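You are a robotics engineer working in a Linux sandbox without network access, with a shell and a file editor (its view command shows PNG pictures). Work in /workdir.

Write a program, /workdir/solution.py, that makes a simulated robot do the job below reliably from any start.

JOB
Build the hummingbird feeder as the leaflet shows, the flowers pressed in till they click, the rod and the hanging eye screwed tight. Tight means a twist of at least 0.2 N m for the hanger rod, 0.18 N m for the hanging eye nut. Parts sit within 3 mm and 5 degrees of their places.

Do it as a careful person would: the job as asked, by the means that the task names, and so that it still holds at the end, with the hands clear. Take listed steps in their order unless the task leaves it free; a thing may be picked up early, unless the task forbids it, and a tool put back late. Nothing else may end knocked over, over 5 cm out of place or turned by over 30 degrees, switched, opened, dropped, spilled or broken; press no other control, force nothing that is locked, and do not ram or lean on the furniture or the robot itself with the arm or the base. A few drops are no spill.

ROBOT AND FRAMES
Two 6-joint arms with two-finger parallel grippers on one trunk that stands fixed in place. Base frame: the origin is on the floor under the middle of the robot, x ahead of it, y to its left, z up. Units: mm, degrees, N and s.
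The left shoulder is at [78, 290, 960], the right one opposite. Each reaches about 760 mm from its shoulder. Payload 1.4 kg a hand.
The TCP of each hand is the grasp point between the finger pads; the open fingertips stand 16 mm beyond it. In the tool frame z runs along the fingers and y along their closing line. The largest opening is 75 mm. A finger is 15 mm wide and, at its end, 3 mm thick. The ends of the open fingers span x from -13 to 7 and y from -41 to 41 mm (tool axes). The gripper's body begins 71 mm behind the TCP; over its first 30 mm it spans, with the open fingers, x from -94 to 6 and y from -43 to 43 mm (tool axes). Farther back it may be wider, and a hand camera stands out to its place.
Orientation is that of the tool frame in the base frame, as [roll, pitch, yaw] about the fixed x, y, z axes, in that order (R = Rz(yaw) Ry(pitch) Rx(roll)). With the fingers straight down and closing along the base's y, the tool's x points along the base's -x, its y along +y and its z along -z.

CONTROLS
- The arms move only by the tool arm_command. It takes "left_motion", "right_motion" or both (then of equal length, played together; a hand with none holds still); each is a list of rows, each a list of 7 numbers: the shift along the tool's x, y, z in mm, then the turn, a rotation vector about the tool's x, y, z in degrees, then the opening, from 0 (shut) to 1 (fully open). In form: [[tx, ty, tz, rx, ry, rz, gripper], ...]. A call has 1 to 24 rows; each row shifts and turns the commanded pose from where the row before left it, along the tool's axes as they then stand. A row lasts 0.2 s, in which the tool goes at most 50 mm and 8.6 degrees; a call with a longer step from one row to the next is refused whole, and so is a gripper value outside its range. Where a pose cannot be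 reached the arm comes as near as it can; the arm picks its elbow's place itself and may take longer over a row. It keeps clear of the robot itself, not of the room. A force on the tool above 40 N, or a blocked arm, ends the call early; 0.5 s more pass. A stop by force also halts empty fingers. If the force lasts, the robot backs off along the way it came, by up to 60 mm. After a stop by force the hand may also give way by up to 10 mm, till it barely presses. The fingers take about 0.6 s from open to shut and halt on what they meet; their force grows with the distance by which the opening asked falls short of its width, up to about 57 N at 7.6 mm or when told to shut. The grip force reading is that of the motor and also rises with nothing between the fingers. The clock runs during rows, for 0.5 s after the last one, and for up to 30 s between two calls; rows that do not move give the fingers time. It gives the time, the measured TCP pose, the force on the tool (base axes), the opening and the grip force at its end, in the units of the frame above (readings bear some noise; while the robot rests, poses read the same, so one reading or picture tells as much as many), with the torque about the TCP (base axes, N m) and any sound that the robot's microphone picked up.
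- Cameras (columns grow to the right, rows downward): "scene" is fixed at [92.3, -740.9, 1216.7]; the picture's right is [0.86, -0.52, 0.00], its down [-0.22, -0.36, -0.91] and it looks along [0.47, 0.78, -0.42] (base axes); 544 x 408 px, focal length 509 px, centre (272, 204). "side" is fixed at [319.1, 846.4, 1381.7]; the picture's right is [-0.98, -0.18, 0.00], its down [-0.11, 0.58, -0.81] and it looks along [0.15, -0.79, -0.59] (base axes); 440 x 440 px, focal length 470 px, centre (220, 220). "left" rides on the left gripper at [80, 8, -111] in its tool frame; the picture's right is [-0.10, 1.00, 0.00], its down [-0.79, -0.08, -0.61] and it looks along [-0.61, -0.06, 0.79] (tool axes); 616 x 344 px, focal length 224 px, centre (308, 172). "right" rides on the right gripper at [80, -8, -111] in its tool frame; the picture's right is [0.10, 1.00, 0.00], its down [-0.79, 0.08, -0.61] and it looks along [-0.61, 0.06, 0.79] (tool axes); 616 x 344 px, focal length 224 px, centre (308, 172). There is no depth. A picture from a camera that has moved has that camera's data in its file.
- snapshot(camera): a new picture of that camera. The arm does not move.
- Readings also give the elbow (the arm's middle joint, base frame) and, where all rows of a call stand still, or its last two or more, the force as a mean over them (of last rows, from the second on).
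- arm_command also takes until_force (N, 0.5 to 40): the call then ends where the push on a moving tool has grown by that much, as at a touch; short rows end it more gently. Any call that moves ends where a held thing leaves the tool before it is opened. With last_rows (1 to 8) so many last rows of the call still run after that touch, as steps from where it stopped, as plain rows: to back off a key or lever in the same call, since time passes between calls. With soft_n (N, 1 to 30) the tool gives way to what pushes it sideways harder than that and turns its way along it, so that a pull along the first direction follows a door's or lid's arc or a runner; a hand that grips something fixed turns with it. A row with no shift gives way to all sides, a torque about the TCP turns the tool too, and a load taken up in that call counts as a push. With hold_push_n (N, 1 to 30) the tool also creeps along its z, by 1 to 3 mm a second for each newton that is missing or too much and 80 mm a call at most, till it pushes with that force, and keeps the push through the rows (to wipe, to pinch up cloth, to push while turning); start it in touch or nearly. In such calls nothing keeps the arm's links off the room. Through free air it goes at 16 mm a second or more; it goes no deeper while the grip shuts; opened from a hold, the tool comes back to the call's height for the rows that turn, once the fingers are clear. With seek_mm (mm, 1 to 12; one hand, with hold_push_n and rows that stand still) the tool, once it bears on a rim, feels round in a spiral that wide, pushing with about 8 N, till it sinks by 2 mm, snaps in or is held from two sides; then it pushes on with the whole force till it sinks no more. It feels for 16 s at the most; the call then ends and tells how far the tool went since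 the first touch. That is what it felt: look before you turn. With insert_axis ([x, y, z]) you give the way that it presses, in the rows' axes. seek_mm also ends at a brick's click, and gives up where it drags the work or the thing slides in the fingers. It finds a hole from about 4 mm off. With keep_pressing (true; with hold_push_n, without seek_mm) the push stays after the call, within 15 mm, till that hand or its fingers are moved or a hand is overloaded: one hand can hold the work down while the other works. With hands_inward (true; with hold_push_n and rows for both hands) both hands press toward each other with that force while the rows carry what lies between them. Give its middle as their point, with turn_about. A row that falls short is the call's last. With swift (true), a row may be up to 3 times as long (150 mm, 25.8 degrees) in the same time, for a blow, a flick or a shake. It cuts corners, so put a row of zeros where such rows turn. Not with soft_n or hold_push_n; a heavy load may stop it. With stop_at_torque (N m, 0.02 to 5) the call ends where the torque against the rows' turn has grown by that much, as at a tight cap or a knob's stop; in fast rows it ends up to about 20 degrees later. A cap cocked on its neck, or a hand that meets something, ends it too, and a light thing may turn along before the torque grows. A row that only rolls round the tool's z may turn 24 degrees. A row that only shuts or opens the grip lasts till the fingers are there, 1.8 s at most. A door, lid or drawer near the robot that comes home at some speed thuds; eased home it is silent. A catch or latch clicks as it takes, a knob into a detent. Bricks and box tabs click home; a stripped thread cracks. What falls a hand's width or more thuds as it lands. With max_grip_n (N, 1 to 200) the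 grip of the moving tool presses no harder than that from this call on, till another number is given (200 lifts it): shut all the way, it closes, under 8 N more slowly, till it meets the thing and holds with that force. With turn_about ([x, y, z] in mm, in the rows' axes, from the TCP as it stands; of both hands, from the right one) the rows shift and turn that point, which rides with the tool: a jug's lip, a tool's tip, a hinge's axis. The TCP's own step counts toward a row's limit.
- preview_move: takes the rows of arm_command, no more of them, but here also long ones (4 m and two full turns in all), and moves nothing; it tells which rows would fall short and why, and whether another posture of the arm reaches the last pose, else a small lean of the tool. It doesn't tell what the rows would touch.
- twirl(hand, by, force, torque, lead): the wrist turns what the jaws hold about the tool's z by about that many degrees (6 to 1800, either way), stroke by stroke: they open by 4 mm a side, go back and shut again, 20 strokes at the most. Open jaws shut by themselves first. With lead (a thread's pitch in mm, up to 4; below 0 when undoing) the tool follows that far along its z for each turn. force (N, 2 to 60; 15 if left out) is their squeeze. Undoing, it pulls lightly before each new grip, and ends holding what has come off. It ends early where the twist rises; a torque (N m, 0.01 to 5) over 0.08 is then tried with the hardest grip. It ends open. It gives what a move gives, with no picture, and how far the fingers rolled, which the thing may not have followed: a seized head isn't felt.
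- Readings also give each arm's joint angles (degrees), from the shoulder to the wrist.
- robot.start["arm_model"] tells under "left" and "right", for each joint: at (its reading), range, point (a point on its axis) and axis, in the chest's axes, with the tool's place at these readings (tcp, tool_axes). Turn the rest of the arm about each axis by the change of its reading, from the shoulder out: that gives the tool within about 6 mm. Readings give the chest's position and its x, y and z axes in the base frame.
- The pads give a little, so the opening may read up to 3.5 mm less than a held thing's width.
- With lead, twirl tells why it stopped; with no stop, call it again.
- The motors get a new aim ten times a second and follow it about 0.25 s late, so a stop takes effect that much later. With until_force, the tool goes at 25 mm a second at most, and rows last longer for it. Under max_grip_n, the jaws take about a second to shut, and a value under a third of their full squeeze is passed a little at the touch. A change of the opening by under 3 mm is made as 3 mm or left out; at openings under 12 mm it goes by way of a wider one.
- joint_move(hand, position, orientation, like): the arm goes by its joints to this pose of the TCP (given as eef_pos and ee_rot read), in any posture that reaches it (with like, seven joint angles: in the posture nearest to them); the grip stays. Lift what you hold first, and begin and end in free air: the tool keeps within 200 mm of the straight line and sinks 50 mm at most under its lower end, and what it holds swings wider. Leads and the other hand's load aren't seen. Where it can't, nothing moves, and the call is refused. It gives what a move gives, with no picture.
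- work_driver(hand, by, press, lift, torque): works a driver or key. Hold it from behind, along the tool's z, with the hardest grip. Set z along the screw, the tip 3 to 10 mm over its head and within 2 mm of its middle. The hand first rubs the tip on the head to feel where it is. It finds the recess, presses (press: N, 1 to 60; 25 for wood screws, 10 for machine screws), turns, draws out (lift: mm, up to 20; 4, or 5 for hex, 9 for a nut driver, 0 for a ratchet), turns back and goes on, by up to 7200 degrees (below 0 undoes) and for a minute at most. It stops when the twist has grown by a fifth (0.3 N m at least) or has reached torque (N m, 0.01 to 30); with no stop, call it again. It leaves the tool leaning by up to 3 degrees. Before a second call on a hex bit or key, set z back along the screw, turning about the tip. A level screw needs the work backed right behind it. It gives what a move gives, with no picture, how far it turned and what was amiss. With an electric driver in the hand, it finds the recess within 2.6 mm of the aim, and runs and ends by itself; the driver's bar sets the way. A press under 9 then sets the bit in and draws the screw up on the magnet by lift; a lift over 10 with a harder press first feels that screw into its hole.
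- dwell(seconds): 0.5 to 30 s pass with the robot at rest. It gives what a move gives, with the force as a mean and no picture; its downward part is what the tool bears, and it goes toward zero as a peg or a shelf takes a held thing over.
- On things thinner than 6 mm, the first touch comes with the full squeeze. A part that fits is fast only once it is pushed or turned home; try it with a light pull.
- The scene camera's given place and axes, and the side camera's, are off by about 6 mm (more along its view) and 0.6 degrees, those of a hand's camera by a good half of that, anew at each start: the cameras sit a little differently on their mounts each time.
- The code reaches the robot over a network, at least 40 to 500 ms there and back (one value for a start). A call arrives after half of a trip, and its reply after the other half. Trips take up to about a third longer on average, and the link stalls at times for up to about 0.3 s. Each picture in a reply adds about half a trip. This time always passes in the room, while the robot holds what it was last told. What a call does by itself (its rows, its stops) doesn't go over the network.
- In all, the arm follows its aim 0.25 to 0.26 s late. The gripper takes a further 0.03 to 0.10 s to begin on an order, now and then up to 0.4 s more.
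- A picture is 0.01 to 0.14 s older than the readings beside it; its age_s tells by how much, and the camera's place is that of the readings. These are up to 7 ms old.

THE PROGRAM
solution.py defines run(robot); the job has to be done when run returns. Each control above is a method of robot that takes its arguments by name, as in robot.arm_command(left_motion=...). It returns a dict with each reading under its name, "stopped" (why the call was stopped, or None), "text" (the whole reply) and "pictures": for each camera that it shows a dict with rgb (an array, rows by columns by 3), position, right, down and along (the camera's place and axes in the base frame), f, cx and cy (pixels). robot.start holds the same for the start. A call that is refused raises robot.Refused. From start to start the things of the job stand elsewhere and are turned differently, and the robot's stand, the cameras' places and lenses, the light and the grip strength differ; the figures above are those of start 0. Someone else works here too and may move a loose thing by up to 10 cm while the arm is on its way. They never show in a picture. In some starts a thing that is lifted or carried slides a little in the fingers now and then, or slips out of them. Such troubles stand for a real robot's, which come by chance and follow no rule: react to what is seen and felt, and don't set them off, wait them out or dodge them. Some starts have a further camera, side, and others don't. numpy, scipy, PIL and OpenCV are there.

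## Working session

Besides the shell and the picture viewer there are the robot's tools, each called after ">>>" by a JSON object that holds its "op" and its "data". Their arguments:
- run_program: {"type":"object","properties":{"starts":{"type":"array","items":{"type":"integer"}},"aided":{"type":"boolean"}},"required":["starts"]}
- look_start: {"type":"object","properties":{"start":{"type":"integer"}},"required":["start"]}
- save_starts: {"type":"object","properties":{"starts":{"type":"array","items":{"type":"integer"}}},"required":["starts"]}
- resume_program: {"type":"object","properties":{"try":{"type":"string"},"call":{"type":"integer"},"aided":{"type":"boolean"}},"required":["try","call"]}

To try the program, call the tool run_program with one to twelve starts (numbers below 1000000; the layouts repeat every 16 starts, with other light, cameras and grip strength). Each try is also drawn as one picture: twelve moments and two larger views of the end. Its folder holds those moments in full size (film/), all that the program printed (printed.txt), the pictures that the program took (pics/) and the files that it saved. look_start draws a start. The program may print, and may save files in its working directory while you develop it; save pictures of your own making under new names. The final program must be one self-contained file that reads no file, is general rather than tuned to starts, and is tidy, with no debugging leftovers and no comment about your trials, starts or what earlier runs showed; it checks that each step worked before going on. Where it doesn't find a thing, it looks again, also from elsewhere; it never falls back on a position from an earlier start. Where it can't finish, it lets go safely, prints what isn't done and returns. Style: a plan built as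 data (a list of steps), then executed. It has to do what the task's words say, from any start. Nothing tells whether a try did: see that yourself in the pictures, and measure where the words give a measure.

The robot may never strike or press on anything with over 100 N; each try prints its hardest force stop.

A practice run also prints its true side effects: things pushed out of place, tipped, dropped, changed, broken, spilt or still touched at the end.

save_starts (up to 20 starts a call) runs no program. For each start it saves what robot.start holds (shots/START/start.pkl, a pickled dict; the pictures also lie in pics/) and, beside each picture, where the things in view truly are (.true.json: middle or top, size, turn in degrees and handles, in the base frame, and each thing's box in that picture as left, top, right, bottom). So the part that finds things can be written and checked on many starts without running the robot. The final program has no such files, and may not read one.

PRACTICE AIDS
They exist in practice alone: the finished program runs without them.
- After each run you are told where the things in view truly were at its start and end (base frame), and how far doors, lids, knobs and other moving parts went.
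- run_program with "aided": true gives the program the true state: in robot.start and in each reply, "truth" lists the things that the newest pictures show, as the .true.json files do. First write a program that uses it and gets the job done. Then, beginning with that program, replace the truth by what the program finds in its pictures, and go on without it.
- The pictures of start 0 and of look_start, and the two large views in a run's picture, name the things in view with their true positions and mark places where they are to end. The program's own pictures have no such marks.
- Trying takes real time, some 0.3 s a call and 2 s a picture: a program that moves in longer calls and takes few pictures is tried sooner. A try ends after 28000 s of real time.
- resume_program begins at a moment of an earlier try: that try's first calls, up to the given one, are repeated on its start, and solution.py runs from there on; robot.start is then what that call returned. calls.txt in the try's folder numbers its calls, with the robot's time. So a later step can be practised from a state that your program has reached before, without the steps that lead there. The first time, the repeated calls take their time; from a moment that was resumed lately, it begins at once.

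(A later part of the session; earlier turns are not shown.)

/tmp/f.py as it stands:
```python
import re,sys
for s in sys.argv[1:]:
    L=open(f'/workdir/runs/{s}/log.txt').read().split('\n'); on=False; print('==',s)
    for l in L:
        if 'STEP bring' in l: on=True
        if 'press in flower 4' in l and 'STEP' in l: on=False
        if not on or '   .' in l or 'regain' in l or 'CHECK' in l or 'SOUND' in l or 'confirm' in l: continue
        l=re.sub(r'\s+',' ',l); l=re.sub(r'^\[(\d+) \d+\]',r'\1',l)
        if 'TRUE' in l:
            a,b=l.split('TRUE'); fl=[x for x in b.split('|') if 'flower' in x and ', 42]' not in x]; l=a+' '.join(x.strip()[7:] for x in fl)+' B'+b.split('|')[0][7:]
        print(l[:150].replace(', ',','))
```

```bash
cd /workdir/dev; for s in 0 3 4 6 7 11; do echo "$s: $(grep -h " press [0-9]\|took flower\|STOPPED" ../runs/016_start$s/log.txt | sed 's/^\[[0-9 ]*\] *//; s/took flower \([0-9.]*\) \[\([-0-9.]*\), [-0-9.]*, \([-0-9.]*\),.*/| w\1 x\2 z\3/; s/press \([0-9]*\) \(snap\)\?.*/\1\2/; s/STOPPED.*/STOP/' | tr '\n' ' ')"; done; python3 /tmp/f.py 016_start11 | sed -n '8,32p' | cut -c1-140
```

```text
0: | w29.0 x-0.3 z-1.1 22 30snap | w29.0 x-0.1 z-0.4 22snap | w29.0 x-1.3 z-1.5 | w28.7 x1.4 z2.5 | w28.7 x0.7 z0.7 22 30snap | w28.3 x-0.9 z1.0 | w28.7 x-0.9 z0.3 22 30snap 
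3: | w28.5 x3.1 z-2.9 22 30snap | w28.3 x4.8 z-0.8 22 30snap | w28.3 x5.7 z3.2 22 30snap | w28.6 x2.6 z-0.0 | w28.9 x6.8 z2.1 | w28.1 x-1.5 z2.9 22snap 
4: | w29.0 x1.6 z-0.9 22 30 37snap | w28.9 x-0.3 z-0.8 22 30snap | w29.0 x-0.1 z-0.7 22snap | w28.6 x-3.4 z0.5 | w29.0 x-0.4 z-0.1 22 30snap 
6: | w28.6 x0.3 z0.6 22snap | w29.0 x0.8 z0.2 | w29.0 x-1.2 z-1.5 22 30snap | w28.6 x4.6 z-0.6 22 30snap | w28.6 x0.3 z4.7 22 30 37 STOP 45 22 30 37 STOP 45 
7: | w29.0 x1.2 z1.0 22 30snap | w28.3 x1.3 z-0.5 | w29.0 x-0.5 z0.2 22snap | w29.0 x-1.3 z-1.5 22 30snap | w28.7 x-1.7 z-0.8 | w29.0 x-0.6 z1.2 22 30snap 
11: | w28.8 x-0.7 z1.3 22snap | w28.1 x8.4 z0.0 22 30 37 STOP 45 22 30 STOP 37 STOP 45 22 30 37 STOP 45 22 30 37 STOP 45 22 30 37 STOP 45 | w29.2 x-0.5 z-2.0 22snap | w29.2 x-3.5 z-2.4 22 30snap | w28.8 x-3.6 z-0.4 22 30snap 
110 dipped -5.24 aside 0.64 tilt 4.1 [-37,21,44] yaw 14 tilt 4 B[488,180,778] yaw -99 tilt 0 
111 press 22 snap -0.23 1.56
116 released True 1.03 0.97 1.66 -0.43 True  B[488,180,778] yaw -99 tilt 0 
116 STEP press in flower 1 True
118 fetch flower [357.7,-66.7,737.0] ('left',np.float64(3.0),18)
129 took flower 28.1 [8.4,-0.2,0.0,0.1,1.7,-0.5]
135 aim 10.72 [-0.1,1.6,0.4] tilt 1.89 ricorifl
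138 aim 11.23 [2.6,4.3,0.1] tilt 2.37 ricoricofl
141 aim 11.81 [-1.8,-3.3,-0.1] tilt 2.5 ricorifl
144 aim 11.24 [0.4,-1.2,-0.4] tilt 2.97 ricorifl
147 aim 11.01 [2.5,2.2,-0.3] tilt 3.42 ricoricofl
150 aim 11.81 [-0.9,1.6,0.7] tilt 4.17 ricoricofl
154 dipped 2.0 aside 4.92 tilt 3.16 [-16,-38,50] yaw -179 tilt 7 B[489,180,778] yaw -99 tilt 0 
158 dipped 2.19 aside 4.11 tilt 3.3 [-16,-38,50] yaw -179 tilt 7 B[489,180,778] yaw -99 tilt 0 
162 dipped 2.03 aside 4.45 tilt 2.23 [-19,-36,50] yaw -180 tilt 6 B[490,181,778] yaw -99 tilt 0 
166 aim 8.02 [-3.6,-2.2,0.7] tilt 2.46 ricorifl
169 aim 7.05 [0.0,0.5,0.1] tilt 2.46 ricorifl
173 dipped -5.03 aside 1.83 tilt 1.86 [-27,-36,43] yaw 177 tilt 2 B[490,181,778] yaw -99 tilt 0 
174 press 22 2.73 1.91
177 press 30 2.72 1.86
180 press 37 3.1 1.87
183 STOPPED stopped in row 6 (left hand): the arm was blocked (hand on something outside); the commanded pose is now the measured one
183 press 45 1.58 2.92
189 aim -1.46 [-0.8,0.5,0.4] tilt 1.33 ricorifl
192 aim 0.13 [1.0,-0.7,-0.5] tilt 1.03 ricorifl
```

```bash
cd /workdir/dev; wc -l src/*.py; cat src/a_geometry.py src/b_shapes.py
```

```text
   152 src/a_geometry.py
   144 src/b_shapes.py
   155 src/c_pictures.py
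   236 src/d_world.py
   133 src/e_arm.py
   154 src/f_finding.py
   290 src/g_hand.py
   117 src/h_grasps.py
   240 src/i_looking.py
   374 src/j_fitting.py
   181 src/k_screwing.py
    44 src/l_plan.py
  2220 total
"""Builds the hummingbird feeder.

The hand cameras find the parts by fitting their outlines. Every fit also feeds one Kalman filter that
learns where the arms, the cameras and the parts truly are. The plan at the end lists the steps.
Lengths are in mm, angles in degrees; a pose is a 4 x 4 matrix.
"""
from collections import namedtuple
from contextlib import suppress
from functools import cached_property, partial

import cv2
import numpy as np
from scipy.spatial import ConvexHull
from scipy.spatial.transform import Rotation

cv2.setNumThreads(1)
UP = np.array([0.0, 0.0, 1.0])


# ---------------------------------------------------------------- geometry

def norm(v):
    return np.linalg.norm(v, axis=-1)


def unit(v):
    return v / (norm(v)[..., None] + 1e-12)


def ramp(x, low, high):
    return np.clip((x - low) / (high - low), 0, 1)


def rot(vector):
    vector = np.array(vector, float)
    return Rotation.from_rotvec(vector.reshape(-1, 3), degrees=True).as_matrix().reshape(vector.shape + (3,))


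def turn_of(R):
    return Rotation.from_matrix(R.reshape(-1, 3, 3)).as_rotvec(degrees=True).reshape(R.shape[:-1])


def nearest_rotation(columns):
    u, _, vt = np.linalg.svd(np.array(columns, float).T)
    return u @ vt


def frame(p=(0, 0, 0), R=np.eye(3)):
    p, R = np.asarray(p, float), np.asarray(R, float)
    T = np.zeros(np.broadcast_shapes(p.shape[:-1], R.shape[:-2]) + (4, 4))
    T[..., :3, :3], T[..., :3, 3], T[..., 3, 3] = R, p, 1
    return T


def spin(angle):
    return frame(R=rot(np.multiply.outer(angle, UP)))


def inv(T):
    R = T[..., :3, :3].swapaxes(-1, -2)
    return frame(-(R @ T[..., :3, 3:])[..., 0], R)


def put(T, points):
    """Points given in the frame T, in the axes that T itself is given in."""
    points = np.asarray(points, float)
    return points @ T[..., :3, :3].swapaxes(-1, -2) + (T[..., None, :3, 3] if points.ndim > 1 else T[..., :3, 3])


def gap(A, B):
    """Shift and turn from pose A to pose B."""
    return np.concatenate([B[..., :3, 3] - A[..., :3, 3], turn_of(B[..., :3, :3] @ A[..., :3, :3].swapaxes(-1, -2))], -1)


def moved(T, step):
    return frame(T[..., :3, 3] + step[..., :3], rot(step[..., 3:]) @ T[..., :3, :3])


def raised(T, height):
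    return frame(np.multiply.outer(height, UP)) @ T


def lever(arm):
    """Carries a small shift and turn over to a point that lies arm further on."""
    M = np.eye(6)
    M[:3, 3:] = np.radians(np.cross(np.eye(3), arm)).T
    return M


def angle(a, b):
    return np.degrees(np.arccos(np.clip((unit(a) * unit(b)).sum(-1), -1, 1)))


def heading(v):
    return np.degrees(np.arctan2(v[..., 1], v[..., 0]))


def around(angles):
    a = np.radians(angles)
    return np.stack([np.cos(a), np.sin(a), 0 * a], -1)


def circle(radius, centre, count):
    """Points of a level circle, with their tangents and outward directions."""
    out = around(np.arange(count) * 360 / count)
    return radius * out + centre, np.cross(UP, out), out


def line(a, b, step):
    a, b = np.array(a, float), np.array(b, float)
    count = int(norm(b - a) / step) + 1
    return a + np.outer((np.arange(count) + 0.5) / count, b - a), np.tile(unit(b - a), (count, 1))


def hidden(profile, eye, points, through=False):
    """Whether a solid turned about z lies between the eye and each point (through: anywhere on that ray)."""
    a = np.asarray(profile, float)
    dr, dz = (np.roll(a, -1, 0) - a).T
    dz = np.where(np.abs(dz) < 1e-3, 1e-3, dz)
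    d = points - eye
    r0, r1 = a[:, 0] + dr / dz * (eye[2] - a[:, 1]), dr / dz * d[:, 2:]
    A = (d[:, :2] ** 2).sum(1)[:, None] - r1 ** 2
    B = (d[:, :2] @ eye[:2])[:, None] - r0 * r1
    D = B * B - A * (eye[:2] @ eye[:2] - r0 ** 2)
    root, A = np.sqrt(np.maximum(D, 0)), np.where(np.abs(A) < 1e-9, 1e-9, A)
    end = np.inf if through else 1 - 1.5 / norm(d)[:, None]
    hit = np.zeros(len(points), bool)
    for t in ((-B - root) / A, (root - B) / A):
        along = (eye[2] + t * d[:, 2:] - a[:, 1]) / dz
        hit |= ((D > 0) & (along >= 0) & (along <= 1) & (t > 0) & (t < end)).any(1)
    return hit


class Block:
    """A convex piece of the gripper."""

    def __init__(self, *sections):
        self.corners = np.array([(x, y, z) for z, xs, ys in sections for x in xs for y in ys], float)
        self.planes = np.unique(ConvexHull(self.corners).equations.round(6), axis=0)

    def distance(self, poses, points):
        """For each pose of the block, how far it is from the nearest of the points."""
        planes = (self.planes @ inv(poses)).astype(np.float32)
        return (planes @ np.c_[points, np.ones(len(points))].T.astype(np.float32)).max(-2).min(-1)

    def hides(self, eye, points, margin):
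        outside = self.planes[:, :3] @ eye + self.planes[:, 3] - margin
        if outside.max() < 0:
            return np.zeros(len(points), bool)
        closing = (points - eye) @ self.planes[:, :3].T
        t = -outside / np.where(np.abs(closing) < 1e-9, 1e-9, closing)
        return np.where(closing < 0, t, 0).max(1) < np.where(closing < 0, 1, np.minimum(t, 1)).min(1)


# ---------------------------------------------------------------- shapes

FINGER = [Block((16, (6.4, -5.5), (0, 2.7)), (-12, (6.5, -29.5), (0, 7.5))),
          Block((-12, (6.5, -29.5), (0, 7.5)), (-32, (7, -50), (0, 16))),
          Block((-32, (7, -50), (0, 16)), (-50, (7, -92), (0, 25)), (-70, (7, -100), (0, 25)))]
PALM = [Block((-68, (6, -94), (-50, 50)), (-101, (6, -94), (-45, 45))),
        Block((-101, (-10, -95), (-36, 36)), (-270, (10, -95), (-50, 50))),
        Block((-103, (70, 91), (-22, 22)), (-122, (-10, 105), (-22, 22)), (-138, (70, 87), (-22, 22)))]
FINGER_EDGES = [([(6.3, 2.8, 14.9), (6.4, 4.7, 4), (6.5, 7.5, -12), (6.9, 12.4, -24.6)], (0.3, 1, 0)),
                ([(-6.1, 0.2, 13.8), (-17.6, 0.2, 0.5), (-36.4, 1.4, -20.1)], (-0.3, -1, 0)),
                ([(5.1, 0.3, 15.6), (-6, 0.3, 15.6)], (0, -1, 0.3)),
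                ([(5.8, 0.3, 15), (6.5, 2.2, 15.1)], (1, 0, 1))]
TIP = 16.0
BOARD = 9.0
PORT_RADIUS = 44.0
STEM = [(0, 0), (2.6, 0), (3.8, 1.6), (3.8, 8.3), (8, 8.3), (8, 16), (14.2, 21), (0, 21)]


def skin(profile):
    """The contour of a turned solid, whose profile runs anticlockwise in (r, z)."""
    a = np.asarray(profile, float)
    run = np.roll(a, -1, 0) - a
    normal = unit(run[:, ::-1] * (1, -1))

    def contour(eye, step):
        found = []
        for (r, z), along, n, before in zip(a, run, normal, np.roll(normal, 1, 0)):
            if r > 0.5 and before[0] * n[1] - before[1] * n[0] > 0:
                P, T, out = circle(r, z * UP, max(10, int(6.3 * r / step)))
                sight = np.c_[((eye - P) * out).sum(1), (eye - P)[:, 2]]
                keep = (sight @ before > 0) != (sight @ n > 0)
                found.append((P[keep], T[keep], out[keep] * (before + n)[0] + UP * (before + n)[1]))
            if n[0] > 0.05 and norm(along) > 0.7 * step:
                c = (r * n[0] - n[1] * (eye[2] - z)) / (n[0] * norm(eye[:2]) + 1e-6)
                for side in (1, -1) if abs(c) < 1 else ():
                    out = around(heading(eye) + side * np.degrees(np.arccos(c)))
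                    P, T = line(r * out + z * UP, (r + along[0]) * out + (z + along[1]) * UP, step)
                    found.append((P, T, np.tile(n[0] * out + n[1] * UP, (len(P), 1))))
        P, T, O = map(np.concatenate, zip(*found))
        keep = ~hidden(a, eye, P + 0.3 * O, through=True)
        return P[keep], T[keep], O[keep]
    return contour


def rim(radius, centre, hole=False):
    """A circular edge that shows from above."""
    def contour(eye, step):
        P, T, O = circle(radius, np.array(centre, float), max(10, int(6.3 * radius / step)))
        keep = np.full(len(P), eye[2] - centre[2] > 0.25 * norm(eye))
        return P[keep], T[keep], O[keep] * (-1 if hole else 1)
    return contour


def wire(radius, path):
    """Both sides of a round bar along path(step)."""
    def contour(eye, step):
        P, T = path(step)[:2]
        out = unit(np.cross(T, eye - P))
        return np.r_[P + radius * out, P - radius * out], np.r_[T, T], np.r_[out, -out]
    return contour


def petals(eye, step):
    """The flower's outline: its petals and, seen from the side, its stem."""
    found = []
    for way in around(np.arange(6) * 60.0):
        P, T, O = circle(7.0, 9.3 * way + (0, 0, 23.2), max(14, int(50 / step)))
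        P[:, 2] -= 1.8 * ((O @ eye > 0) == (eye[2] > 22))
        found.append([x[O @ way > 0.35] for x in (P, T, O)])
    if eye[2] < 0.88 * norm(eye):
        P, T, O = skin(STEM)(eye, step)
        clear = ~hidden([(0, 21), (16, 21), (16, 23), (0, 23)], eye, P + O, through=True)
        found.append((P[clear], T[clear], O[clear]))
    P, T, O = map(np.concatenate, zip(*found))
    keep = ~hidden(STEM, eye, P + O, through=True)
    return P[keep], T[keep], O[keep]


def eye_loop(step):
    P, T, _ = circle(11.0, 0, max(16, int(70 / step)))
    keep = P[:, 1] > -7
    return P[keep][:, [0, 2, 1]] + (0, 0, 26.4), T[keep][:, [0, 2, 1]]


def finger_contours(width):
    def contour(eye, step):
        found = []
        for side in (1, -1):
            for path, out in FINGER_EDGES:
                path = (np.array(path) + (0, width / 2, 0)) * (1, side, 1)
                for a, b in zip(path, path[1:]):
                    P, T = line(a, b, step / 2)
                    found.append((P, T, np.tile(np.multiply(out, (1, side, 1)), (len(P), 1))))
        return map(np.concatenate, zip(*found))
    return [('dark', contour)]


class Shape:
    """A part in its own frame (origin under its middle, z along its axis), as measured in pictures.

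    solid is its turned body, bars are (radius, path) besides, contours are (look of the edge, contour),
    symmetry is the turn about z after which it looks the same (0: any turn).
    """

    def __init__(self, colour, solid, contours, bars=(), symmetry=0):
        self.colour, self.solid, self.symmetry = colour, np.array(solid, float), symmetry
        self.contours = list(contours) + [(colour, wire(*bar)) for bar in bars]
        cloud = [circle(r, z * UP, int(1.1 * r) + 4)[0] for a, b in zip(solid, solid[1:]) for r, z in (a, *line(a, b, 7)[0])]
        self.cloud = np.concatenate(cloud + [path(5)[0] + r * way for r, path in bars for way in (UP, -UP)])
        self.radius, self.height = norm(self.cloud[:, :2]).max(), self.cloud[:, 2].max()
        self.middle, self.size = self.height / 2 * UP, np.hypot(self.radius, self.height / 2)


def make_shapes():
    basin = [(0, 0), (53.4, 0), (64.2, 33.6), (61, 33.6), (52, 3), (9, 3), (7.5, 36), (3.3, 36), (3.3, 67), (0, 68)]
    cover = [(0, 0), (67.5, 0), (67.5, 9), (12.8, 9), (12.8, 27.8), (0, 27.8)]
    hub = [(13.6, 0), (18.6, 0), (18.6, 15.5), (13.6, 15.5)]
    flower = STEM[:-2] + [(15, 21.5), (15, 23), (0, 23)]
    rod = [(0, 0.5), (14.2, 0.5), (14.2, 12), (8, 12), (3.8, 20), (3.8, 72.5), (11.7, 76.8), (11.7, 79.6), (2.8, 79.6),
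           (2.7, 138), (0, 138.5)]
    roof = [(0, 0), (74.2, 0), (74.2, 2), (13.4, 24.7), (13.4, 43.2), (0, 43.2)]
    cup = [(0, 0), (23.7, 0), (26.7, 23.7), (8, 23.7), (8, 27.7), (0, 27.7)]
    nut = [(0, 0), (7.2, 0), (7.2, 4.2), (13.1, 4.2), (13.1, 11.8), (0, 11.8)]
    spokes = [(3.0, lambda step, way=way: line(22 * way + 2.4 * UP, 78 * way + 2.4 * UP, 1.5 * step))
              for way in around(45.0 + 90 * np.arange(4))]
    ports = [('lit', rim(4.1, PORT_RADIUS * way + 9 * UP, hole=True)) for way in around(90.0 * np.arange(4))]
    return {
        'basin': Shape('white', basin, [('white', rim(64.2, (0, 0, 33.6))), ('any', skin([(0, 0), (53.4, 0), (64.2, 33.6), (0, 33.6)])),
                                        ('brass', wire(3.3, lambda step: line((0, 0, 40), (0, 0, 66), step / 2)))]),
        'cover': Shape('red', cover, [('red', skin(cover)), ('any', rim(4.4, (0, 0, 27.8), hole=True))] + ports, symmetry=90),
        'ring': Shape('green', hub, [('green', skin(hub)), ('any', rim(13.4, (0, 0, 15.5), hole=True))],
                      spokes + [(3.3, lambda step: circle(84.7, 2.8 * UP, int(350 / step)))], symmetry=90),
        'flower': Shape('yellow', flower, [('yellow', petals), ('yellow', rim(3.5, (0, 0, 21.6), hole=True))], symmetry=60),
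        'rod': Shape('brass', rod, [('brass', skin(rod))]),
        'roof': Shape('red', roof, [('red', skin(roof)), ('any', rim(3.2, (0, 0, 43.2), hole=True))]),
        'cup': Shape('green', cup, [('green', skin(cup)), ('any', rim(23.7, (0, 0, 23.7), hole=True)),
                                    ('any', rim(8, (0, 0, 27.7))), ('any', rim(3.3, (0, 0, 27.7), hole=True))]),
        'nut': Shape('brass', nut, [('brass', skin(nut))], [(1.4, eye_loop)], symmetry=180),
    }


SHAPES = make_shapes()
```

```bash
cd /workdir/dev; cat src/d_world.py src/e_arm.py
```

```text
# ---------------------------------------------------------------- what is where

Fit = namedtuple('Fit', 'state rows misses quality count')


class Body:
    """A camera or a part: an uncertain pose in the frame of its parent (None: the room)."""

    def __init__(self, world, parent, base, doubt, kind=None):
        self.world, self.parent, self.base, self.kind = world, parent, base, kind
        self.at = world.unknowns(doubt)
        self.known = self.sure = self.fitted = self.level = False

    @property
    def shape(self):
        return SHAPES[self.kind]

    @property
    def local(self):
        return moved(self.base, self.world.state[self.at])

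    @property
    def pose(self):
        return self.parent.pose @ self.local if self.parent else self.local

    @property
    def place(self):
        return self.pose[:3, 3]

    @property
    def carried(self):
        return isinstance(self.parent, Arm) or self.parent is not None and self.parent.carried

    @property
    def cloud(self):
        """Points on the part and on what is mounted on it, in its own frame."""
        return np.concatenate([self.shape.cloud] + [put(part.local, part.cloud) for part in self.world.things() if part.parent is self])

    def jacobian(self):
        above = self.parent.pose if self.parent else np.eye(4)
        J = lever(self.place - above[:3, 3]) @ self.parent.jacobian() if self.parent else np.zeros((6, len(self.world.state)))
        J[:, self.at] += np.kron(np.eye(2), above[:3, :3])
        return J

    def put_at(self, local, doubt=None):
        self.base, self.world.state[self.at] = local, 0
        if doubt is not None:
            self.world.forget(self.at, doubt)

    def loosen(self, doubt):
        self.world.spread[self.at, self.at] += np.square(doubt)

    def hand_to(self, parent):
        """From now on it moves with another parent."""
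        pose, J = self.pose, self.jacobian()
        self.parent = parent
        self.put_at(inv(parent.pose) @ pose if parent else pose)
        now = self.jacobian()
        own, now[:, self.at] = now[:, self.at].copy(), 0
        F = np.eye(len(self.world.state))
        F[self.at] = own.T @ (J - now)
        self.world.spread = F @ self.world.spread @ F.T


class World:
    """A Kalman filter over the errors of the arms, the mounts of the cameras and the poses of the parts."""

    def __init__(self):
        self.state, self.spread, self.arms, self.parts = np.zeros(0), np.zeros((0, 0)), [], {}
        self.table, self.leads = self.unknowns([12.0], [735.0]), []

    def unknowns(self, doubt, guess=0.0):
        at = len(self.state) + np.arange(len(doubt))
        self.state, self.spread = np.r_[self.state, guess + np.zeros(len(at))], np.pad(self.spread, (0, len(at)))
        self.spread[at, at] = np.square(doubt)
        return at

    @property
    def board(self):
        return self.state[self.table[0]] + BOARD

    def things(self):
        return [part for part in self.parts.values() if part.known]

    def forget(self, at, doubt, guess=0.0):
        self.state[at] = guess
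        self.spread[at] = self.spread[:, at] = 0
        self.spread[at, at] = np.square(doubt)

    def gain(self, rows, spread):
        return np.linalg.solve(rows @ spread @ rows.T + np.eye(len(rows)), rows @ spread).T

    def learn(self, rows, misses):
        """Takes in that rows times the change of the state should be misses, give or take 1."""
        K = self.gain(rows, self.spread)
        self.state = self.state + K @ misses
        self.spread = self.spread - K @ rows @ self.spread
        self.spread = (self.spread + self.spread.T) / 2

    def surprise(self, rows, misses):
        return misses @ np.linalg.solve(rows @ self.spread @ rows.T + np.eye(len(rows)), misses)

    def seen_from(self, camera, body):
        """The body's pose in the camera's axes, and how that changes with the state."""
        eye, pose, arm = camera.pose, body.pose, camera.parent
        G = np.kron(np.eye(2), eye[:3, :3].T) @ (body.jacobian() - lever(pose[:3, 3] - eye[:3, 3]) @ camera.jacobian())
        sight = unit(inv(camera.local)[:3, 3]) * (body is arm.held)
        G[:3, arm.misjudged] = sight
        return frame(sight * self.state[arm.misjudged]) @ inv(eye) @ pose, G

    def past_parts(self, eye, points, skip):
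        """Which of the points no part but skip hides from the eye."""
        clear, sight = np.ones(len(points), bool), unit(points - eye)
        for part in self.things():
            pose = part.pose
            if part is not skip and norm(np.cross(put(pose, part.shape.middle) - eye, sight)).min() < part.shape.size:
                back = inv(pose)
                clear &= ~hidden(part.shape.solid, put(back, eye), put(back, points))
        return clear

    def in_sight(self, eye, points, skip):
        """Which of the points no gripper and no other part hides from the eye."""
        clear = self.past_parts(eye, points, skip)
        for arm in self.arms if not isinstance(skip, Arm) else ():
            for pose, block in arm.blocks():
                back = inv(pose)
                clear &= ~block.hides(put(back, eye), put(back, points), 1.2)
        return clear

    def outline(self, picture, body, step):
        """The body's contours that the picture should show, a point every step pixels."""
        eye, pose = picture.camera.pose, body.pose
        local = put(inv(pose), eye[:3, 3])
        contours = finger_contours(body.width) if isinstance(body, Arm) else body.shape.contours
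        P, T, O, looks = whole_outline(contours, local, step / picture.f)
        keep = picture.within(put(inv(eye) @ pose, P))
        if keep.any():
            keep &= self.in_sight(eye[:3, 3], put(pose, P + 0.5 * O), body)
            if not isinstance(body, Arm):
                keep &= ~hidden(body.shape.solid, local, P + 0.8 * O + 1.5 * unit(local - P))
        return Outline(P[keep], T[keep], O[keep], looks[keep]), keep.mean()

    def search(self, picture, body, spread):
        """Moves the state to where the outline lies best on edges, over the range that the spread allows."""
        C, G = self.seen_from(picture.camera, body)
        outline, _ = self.outline(picture, body, 4)
        if len(outline.points) < 6:
            return 0
        middle = outline.points.mean(0)
        p = put(C, middle)
        J = picture.f / p[2] * np.c_[np.eye(2), -p[:2] / p[2]]
        carry = (lever(p - C[:3, 3]) @ G)[:3]
        S = J @ carry @ spread @ carry.T @ J.T
        reach = np.clip(2.5 * np.sqrt(np.diag(S)), 1, 70)
        stride = max(1.0, np.sqrt(reach.prod()) / 14)
        grid = np.stack(np.meshgrid(*(np.arange(-(r // stride), r // stride + 1) * stride for r in reach)), -1).reshape(-1, 2)
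        K = spread @ carry.T @ J.T @ np.linalg.inv(S + 1e-6 * np.eye(2))
        thinned = Outline(*(x[::len(outline.points) // 70 + 1] for x in outline))
        score = picture.scores(C, thinned, grid @ (carry @ K).T, max(1.4, 0.7 * stride))
        self.state = self.state + K @ grid[(score * (1 - 0.1 * norm(grid / reach) ** 2)).argmax()]
        return reach.max()

    def refine(self, picture, body, start, spread, reaches):
        """Draws the outline onto the edges near it; start and spread tell what was believed before."""
        for i, reach in enumerate(reaches):
            if i == 0 or reach != reaches[i - 1]:
                outline, _ = self.outline(picture, body, 3.5 if reach > 2 else 2.5)
            if len(outline.points) < 8:
                return None
            C, G = self.seen_from(picture.camera, body)
            P, pixel, normal = picture.normals(C, outline)
            offset, match = picture.edges(pixel, normal, outline.looks, reach)
            pull = picture.f / P[:, 2:] * np.c_[normal, -(normal * P[:, :2]).sum(1) / P[:, 2]]
            J = np.c_[pull, np.radians(np.cross(P - C[:3, 3], pull)), np.ones(len(P))]
            middle, scale = P.mean(0), max(0.003, 0.25 / norm(pixel - pixel.mean(0)).mean())
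            floor = np.diag([0.1, 0.1, 0.1, 0.4, 0.4, 0.4]) ** 2 + np.pad(np.outer(middle, middle) * scale ** 2, (0, 3))
            floor = lever(C[:3, 3] - middle) @ floor @ lever(C[:3, 3] - middle).T
            sure, left = min(1, 30 / (match.sum() + 1e-6)) / (0.15 * reach) ** 2, offset
            for _ in range(3):
                weight = match * sure / (1 + (left / (0.3 * reach)) ** 2)
                H, g = J.T @ (weight[:, None] * J), J.T @ (weight * offset)
                H[6, 6] += 1 / 0.25 ** 2
                values, vectors = np.linalg.eigh(H[:6, :6] - np.outer(H[:6, 6], H[6, :6]) / H[6, 6])
                values = np.sqrt(np.maximum(values, 1e-9))
                A = (vectors * values).T
                soften = np.linalg.inv(np.linalg.cholesky(np.eye(6) + A @ floor @ A.T))
                rows = soften @ A @ G
                misses = soften @ (vectors.T @ (g[:6] - H[:6, 6] * g[6] / H[6, 6]) / values) + rows @ (self.state - start)
                state = start + self.gain(rows, spread) @ misses
                left = offset - J[:, :6] @ G @ (state - self.state)
            self.state = state
        good = match * (np.abs(left) < np.where(outline.looks == 'brass', np.clip(0.9 * picture.f / P[:, 2], 1, 1.8), 1))
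        return Fit(state, rows, misses, good.mean(), good.sum())

    def turn_to_fit(self, picture, part):
        """The turn about its axis at which a part's outline fits best."""
        C = inv(picture.camera.pose) @ part.pose
        turns = np.arange(-0.5, 0.5, 3 / part.shape.symmetry / (1 if part.shape.radius > 50 else 0.3)) * part.shape.symmetry
        outlines = (whole_outline(part.shape.contours, inv(C @ spin(turn))[:3, 3], 3 / picture.f) for turn in turns)
        return turns[np.argmax([picture.scores(C @ spin(turn), outline, np.zeros((1, 3)), 1.3)[0]
                                for turn, outline in zip(turns, outlines)])]

    def best_of(self, body, trials, least, enough):
        """Keeps what the best of the trials makes of the body, if its quality is over least. Returns that quality, or 0."""
        best = start = least, body.base, self.state, self.spread
        for trial in trials:
            body.base, self.state, self.spread = start[1], start[2].copy(), start[3].copy()
            best = max(best, (trial(), body.base, self.state, self.spread), key=lambda outcome: outcome[0])
            if best[0] > enough:
                break
        body.base, self.state, self.spread = best[1:]
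        return 0.0 if best is start else best[0]

    def track(self, picture, body, slack=2.0, least=0.35):
        """Measures a body near where it is believed to be, allowing that it has moved by slack. Returns the quality, or 0."""
        if self.outline(picture, body, 8)[1] < 0.2:
            return 0.0
        start, spread = self.state.copy(), self.spread.copy()
        give = np.zeros(len(start))
        if not isinstance(body, Arm):
            loose = body.parent if body.fitted else body
            give[loose.at] = np.square(slack * np.array([1, 1, 0.15, 0.1, 0.1, 1] if loose.parent is None else [1] * 6))
        vague = self.search(picture, body, spread + np.diag(give)) > 20
        fit = self.refine(picture, body, start, spread + np.diag(give), (9, 9, 4, 4, 2, 2)[0 if vague else 2:])
        self.state = start
        if fit is None or fit.quality < least or fit.count < 6:
            return 0.0
        if self.surprise(fit.rows, fit.misses) > 16:
            self.spread = spread + np.diag(give)
            if self.surprise(fit.rows, fit.misses) > 40:
                self.spread = spread
                return 0.0
        self.learn(fit.rows, fit.misses)
        return fit.quality


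# ---------------------------------------------------------------- arms

JOINTS = [0, 1, 3, 4, 5, 6]
LEAST_BEND = 28.5


def read_pose(reading, side):
    return frame(reading[side + '_eef_pos'], Rotation.from_euler('xyz', reading[side + '_ee_rot'], degrees=True).as_matrix())


class Chain:
    """An arm as its motors know it. Takes one set of joint angles or many."""

    def __init__(self, start, side):
        model, chest = start['arm_model'][side], np.array(start['chest position'], float)
        self.zero, self.limits = np.array(model['at'])[JOINTS], np.array(model['range'], float)[JOINTS].T
        self.limits[0, 2] = LEAST_BEND
        self.points, self.axes = np.array(model['point'])[JOINTS] + chest, unit(np.array(model['axis'])[JOINTS])
        self.tool = frame(model['tcp'] + chest, nearest_rotation(model['tool_axes']))
        self.twists = np.zeros((6, 4, 4))
        self.twists[:, :3, :3] = np.cross(np.eye(3), self.axes[:, None])
        self.twists[:, :3, 3] = np.cross(self.points, self.axes)

    def links(self, q):
        """The tool's pose, and a point and the axis of each joint."""
        a = np.radians(q - self.zero)[..., None, None]
        E = np.eye(4) + np.sin(a) * self.twists + (1 - np.cos(a)) * (self.twists @ self.twists)
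        for i in range(1, 6):
            E[..., i, :, :] = E[..., i - 1, :, :] @ E[..., i, :, :]
        R = E[..., :3, :3]
        return E[..., 5, :, :] @ self.tool, (R @ self.points[..., None])[..., 0] + E[..., :3, 3], (R @ self.axes[..., None])[..., 0]

    def jacobian(self, q):
        T, points, axes = self.links(q)
        return T, np.concatenate([np.radians(np.cross(axes, T[..., None, :3, 3] - points)), axes], -1).swapaxes(-1, -2)

    def loads(self, q):
        """How hard the gripper's weight pulls on each joint."""
        T, points, axes = self.links(q)
        return (np.cross(put(T, (-40, 0, -80))[..., None, :] - points, -UP) * axes).sum(-1) / 160

    def solve(self, T, q):
        """Joint angles near q for the pose, and by how much they miss it."""
        q = np.broadcast_to(np.maximum(q, self.limits[0] - 12), T.shape[:-2] + (6,))
        for _ in range(14):
            F, J = self.jacobian(q)
            miss = gap(F, T)
            if np.abs(miss).max() < 2e-3:
                break
            Jt = J.swapaxes(-1, -2)
            step = np.linalg.solve(Jt @ J + 1e-3 * np.eye(6), Jt @ miss[..., None])[..., 0]
            q = q + step * np.minimum(1, 35 / (np.abs(step).max(-1, keepdims=True) + 1e-9))
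            q = np.clip(q, self.limits[0] - 12, self.limits[1] + 12)
        return q, np.abs(miss).max(-1)


class Arm:
    """An arm as it truly stands: its joints are offset, have play and bend under the gripper's weight.

    Its camera always has the same view of a held part, so it misjudges that part's distance by the same amount each time.
    """
    PLAY = np.array([0.12, 0.06, 0.06, 0.08, 0.1, 0.15])

    def __init__(self, world, start, side):
        self.world, self.side, self.chain = world, side, Chain(start, side)
        self.offset = world.unknowns([1.0, 1.0, 1.0, 1.8, 1.8, 4.0])
        self.play = world.unknowns(self.PLAY)
        self.bend = world.unknowns([0, 0.12, 0.12, 0.3, 0.4, 0], np.array([0, 0.05, 0.08, 0.7, 0.5, 0]))
        self.shoulder = Body(world, None, frame(self.chain.points[0]), [2, 2, 2, 0.6, 0.6, 0])
        picture = start['pictures'][side]
        eye = frame(picture['position'], nearest_rotation([picture['right'], picture['down'], picture['along']]))
        self.camera = Body(world, self, inv(read_pose(start, side)) @ eye, [3, 3, 3, 0.35, 0.35, 0.35])
        self.q, self.held, self.misjudged = self.chain.zero, None, world.unknowns([0.0])[0]
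        self.read(start)
        world.arms.append(self)

    def read(self, reading):
        """Takes in a reading; the tool's pose in it is finer than its joint angles."""
        q = np.array(reading[self.side + '_joint angles'])[JOINTS]
        T, J = self.chain.jacobian(q)
        weight = np.array([0.3, 0.3, 0.3, 1, 1, 1])
        J = weight[:, None] * J
        q = q + np.linalg.solve(J.T @ J + np.eye(6), J.T @ (weight * gap(T, read_pose(reading, self.side))))
        travel, world = np.abs(q - self.q), self.world
        kept = np.ones(len(world.state))
        kept[self.play] = np.exp(-np.maximum(travel - 0.04, 0) / 1.0)
        world.state, world.spread = world.state * kept, world.spread * np.outer(kept, kept)
        world.spread[self.play, self.play] += self.PLAY ** 2 * (1 - kept[self.play] ** 2)
        world.spread[self.offset, self.offset] += 4e-5 * travel
        self.q, self.load, self.width, self.memo = q, self.chain.loads(q), reading[self.side + '_grip_width'], None

    def errors(self, load):
        state = self.world.state
        return state[self.offset] + state[self.play] + state[self.bend] * load

    @property
    def mount(self):
        return self.shoulder.local @ inv(self.shoulder.base)

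    def pose_at(self, q):
        return self.mount @ self.chain.links(q + self.errors(self.chain.loads(q)))[0]

    def kinematics(self):
        key = self.world.state[self.offset[0]:self.shoulder.at[-1] + 1].tobytes()
        if self.memo is None or self.memo[0] != key:
            T, J = self.chain.jacobian(self.q + self.errors(self.load))
            self.memo = key, self.mount @ T, J
        return self.memo[1:]

    @property
    def pose(self):
        return self.kinematics()[0]

    def jacobian(self):
        T, by_joint = self.kinematics()
        J = lever(T[:3, 3] - self.shoulder.place) @ self.shoulder.jacobian()
        J[:, self.offset] = J[:, self.play] = by_joint
        J[:, self.bend] = by_joint * self.load
        return J

    def solve(self, T, near=None):
        """Joint readings that put the tool truly at T, and how far they stay from the joints' ends."""
        q, miss = self.chain.solve(inv(self.mount) @ T, self.q if near is None else near)
        q = q - self.errors(self.chain.loads(q - self.errors(0)))
        room = np.minimum(q - self.chain.limits[0], self.chain.limits[1] - q).min(-1)
        return q, np.where(miss < 0.1, room, -99.0)

    def blocks(self, pose=None, width=None):
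        pose, width = self.pose if pose is None else pose, self.width if width is None else width
        jaws = [pose @ frame((0, side * width / 2, 0), np.diag([1.0, side, 1.0])) for side in (1, -1)]
        return [(jaw, block) for jaw in jaws for block in FINGER] + [(pose, block) for block in PALM]
```

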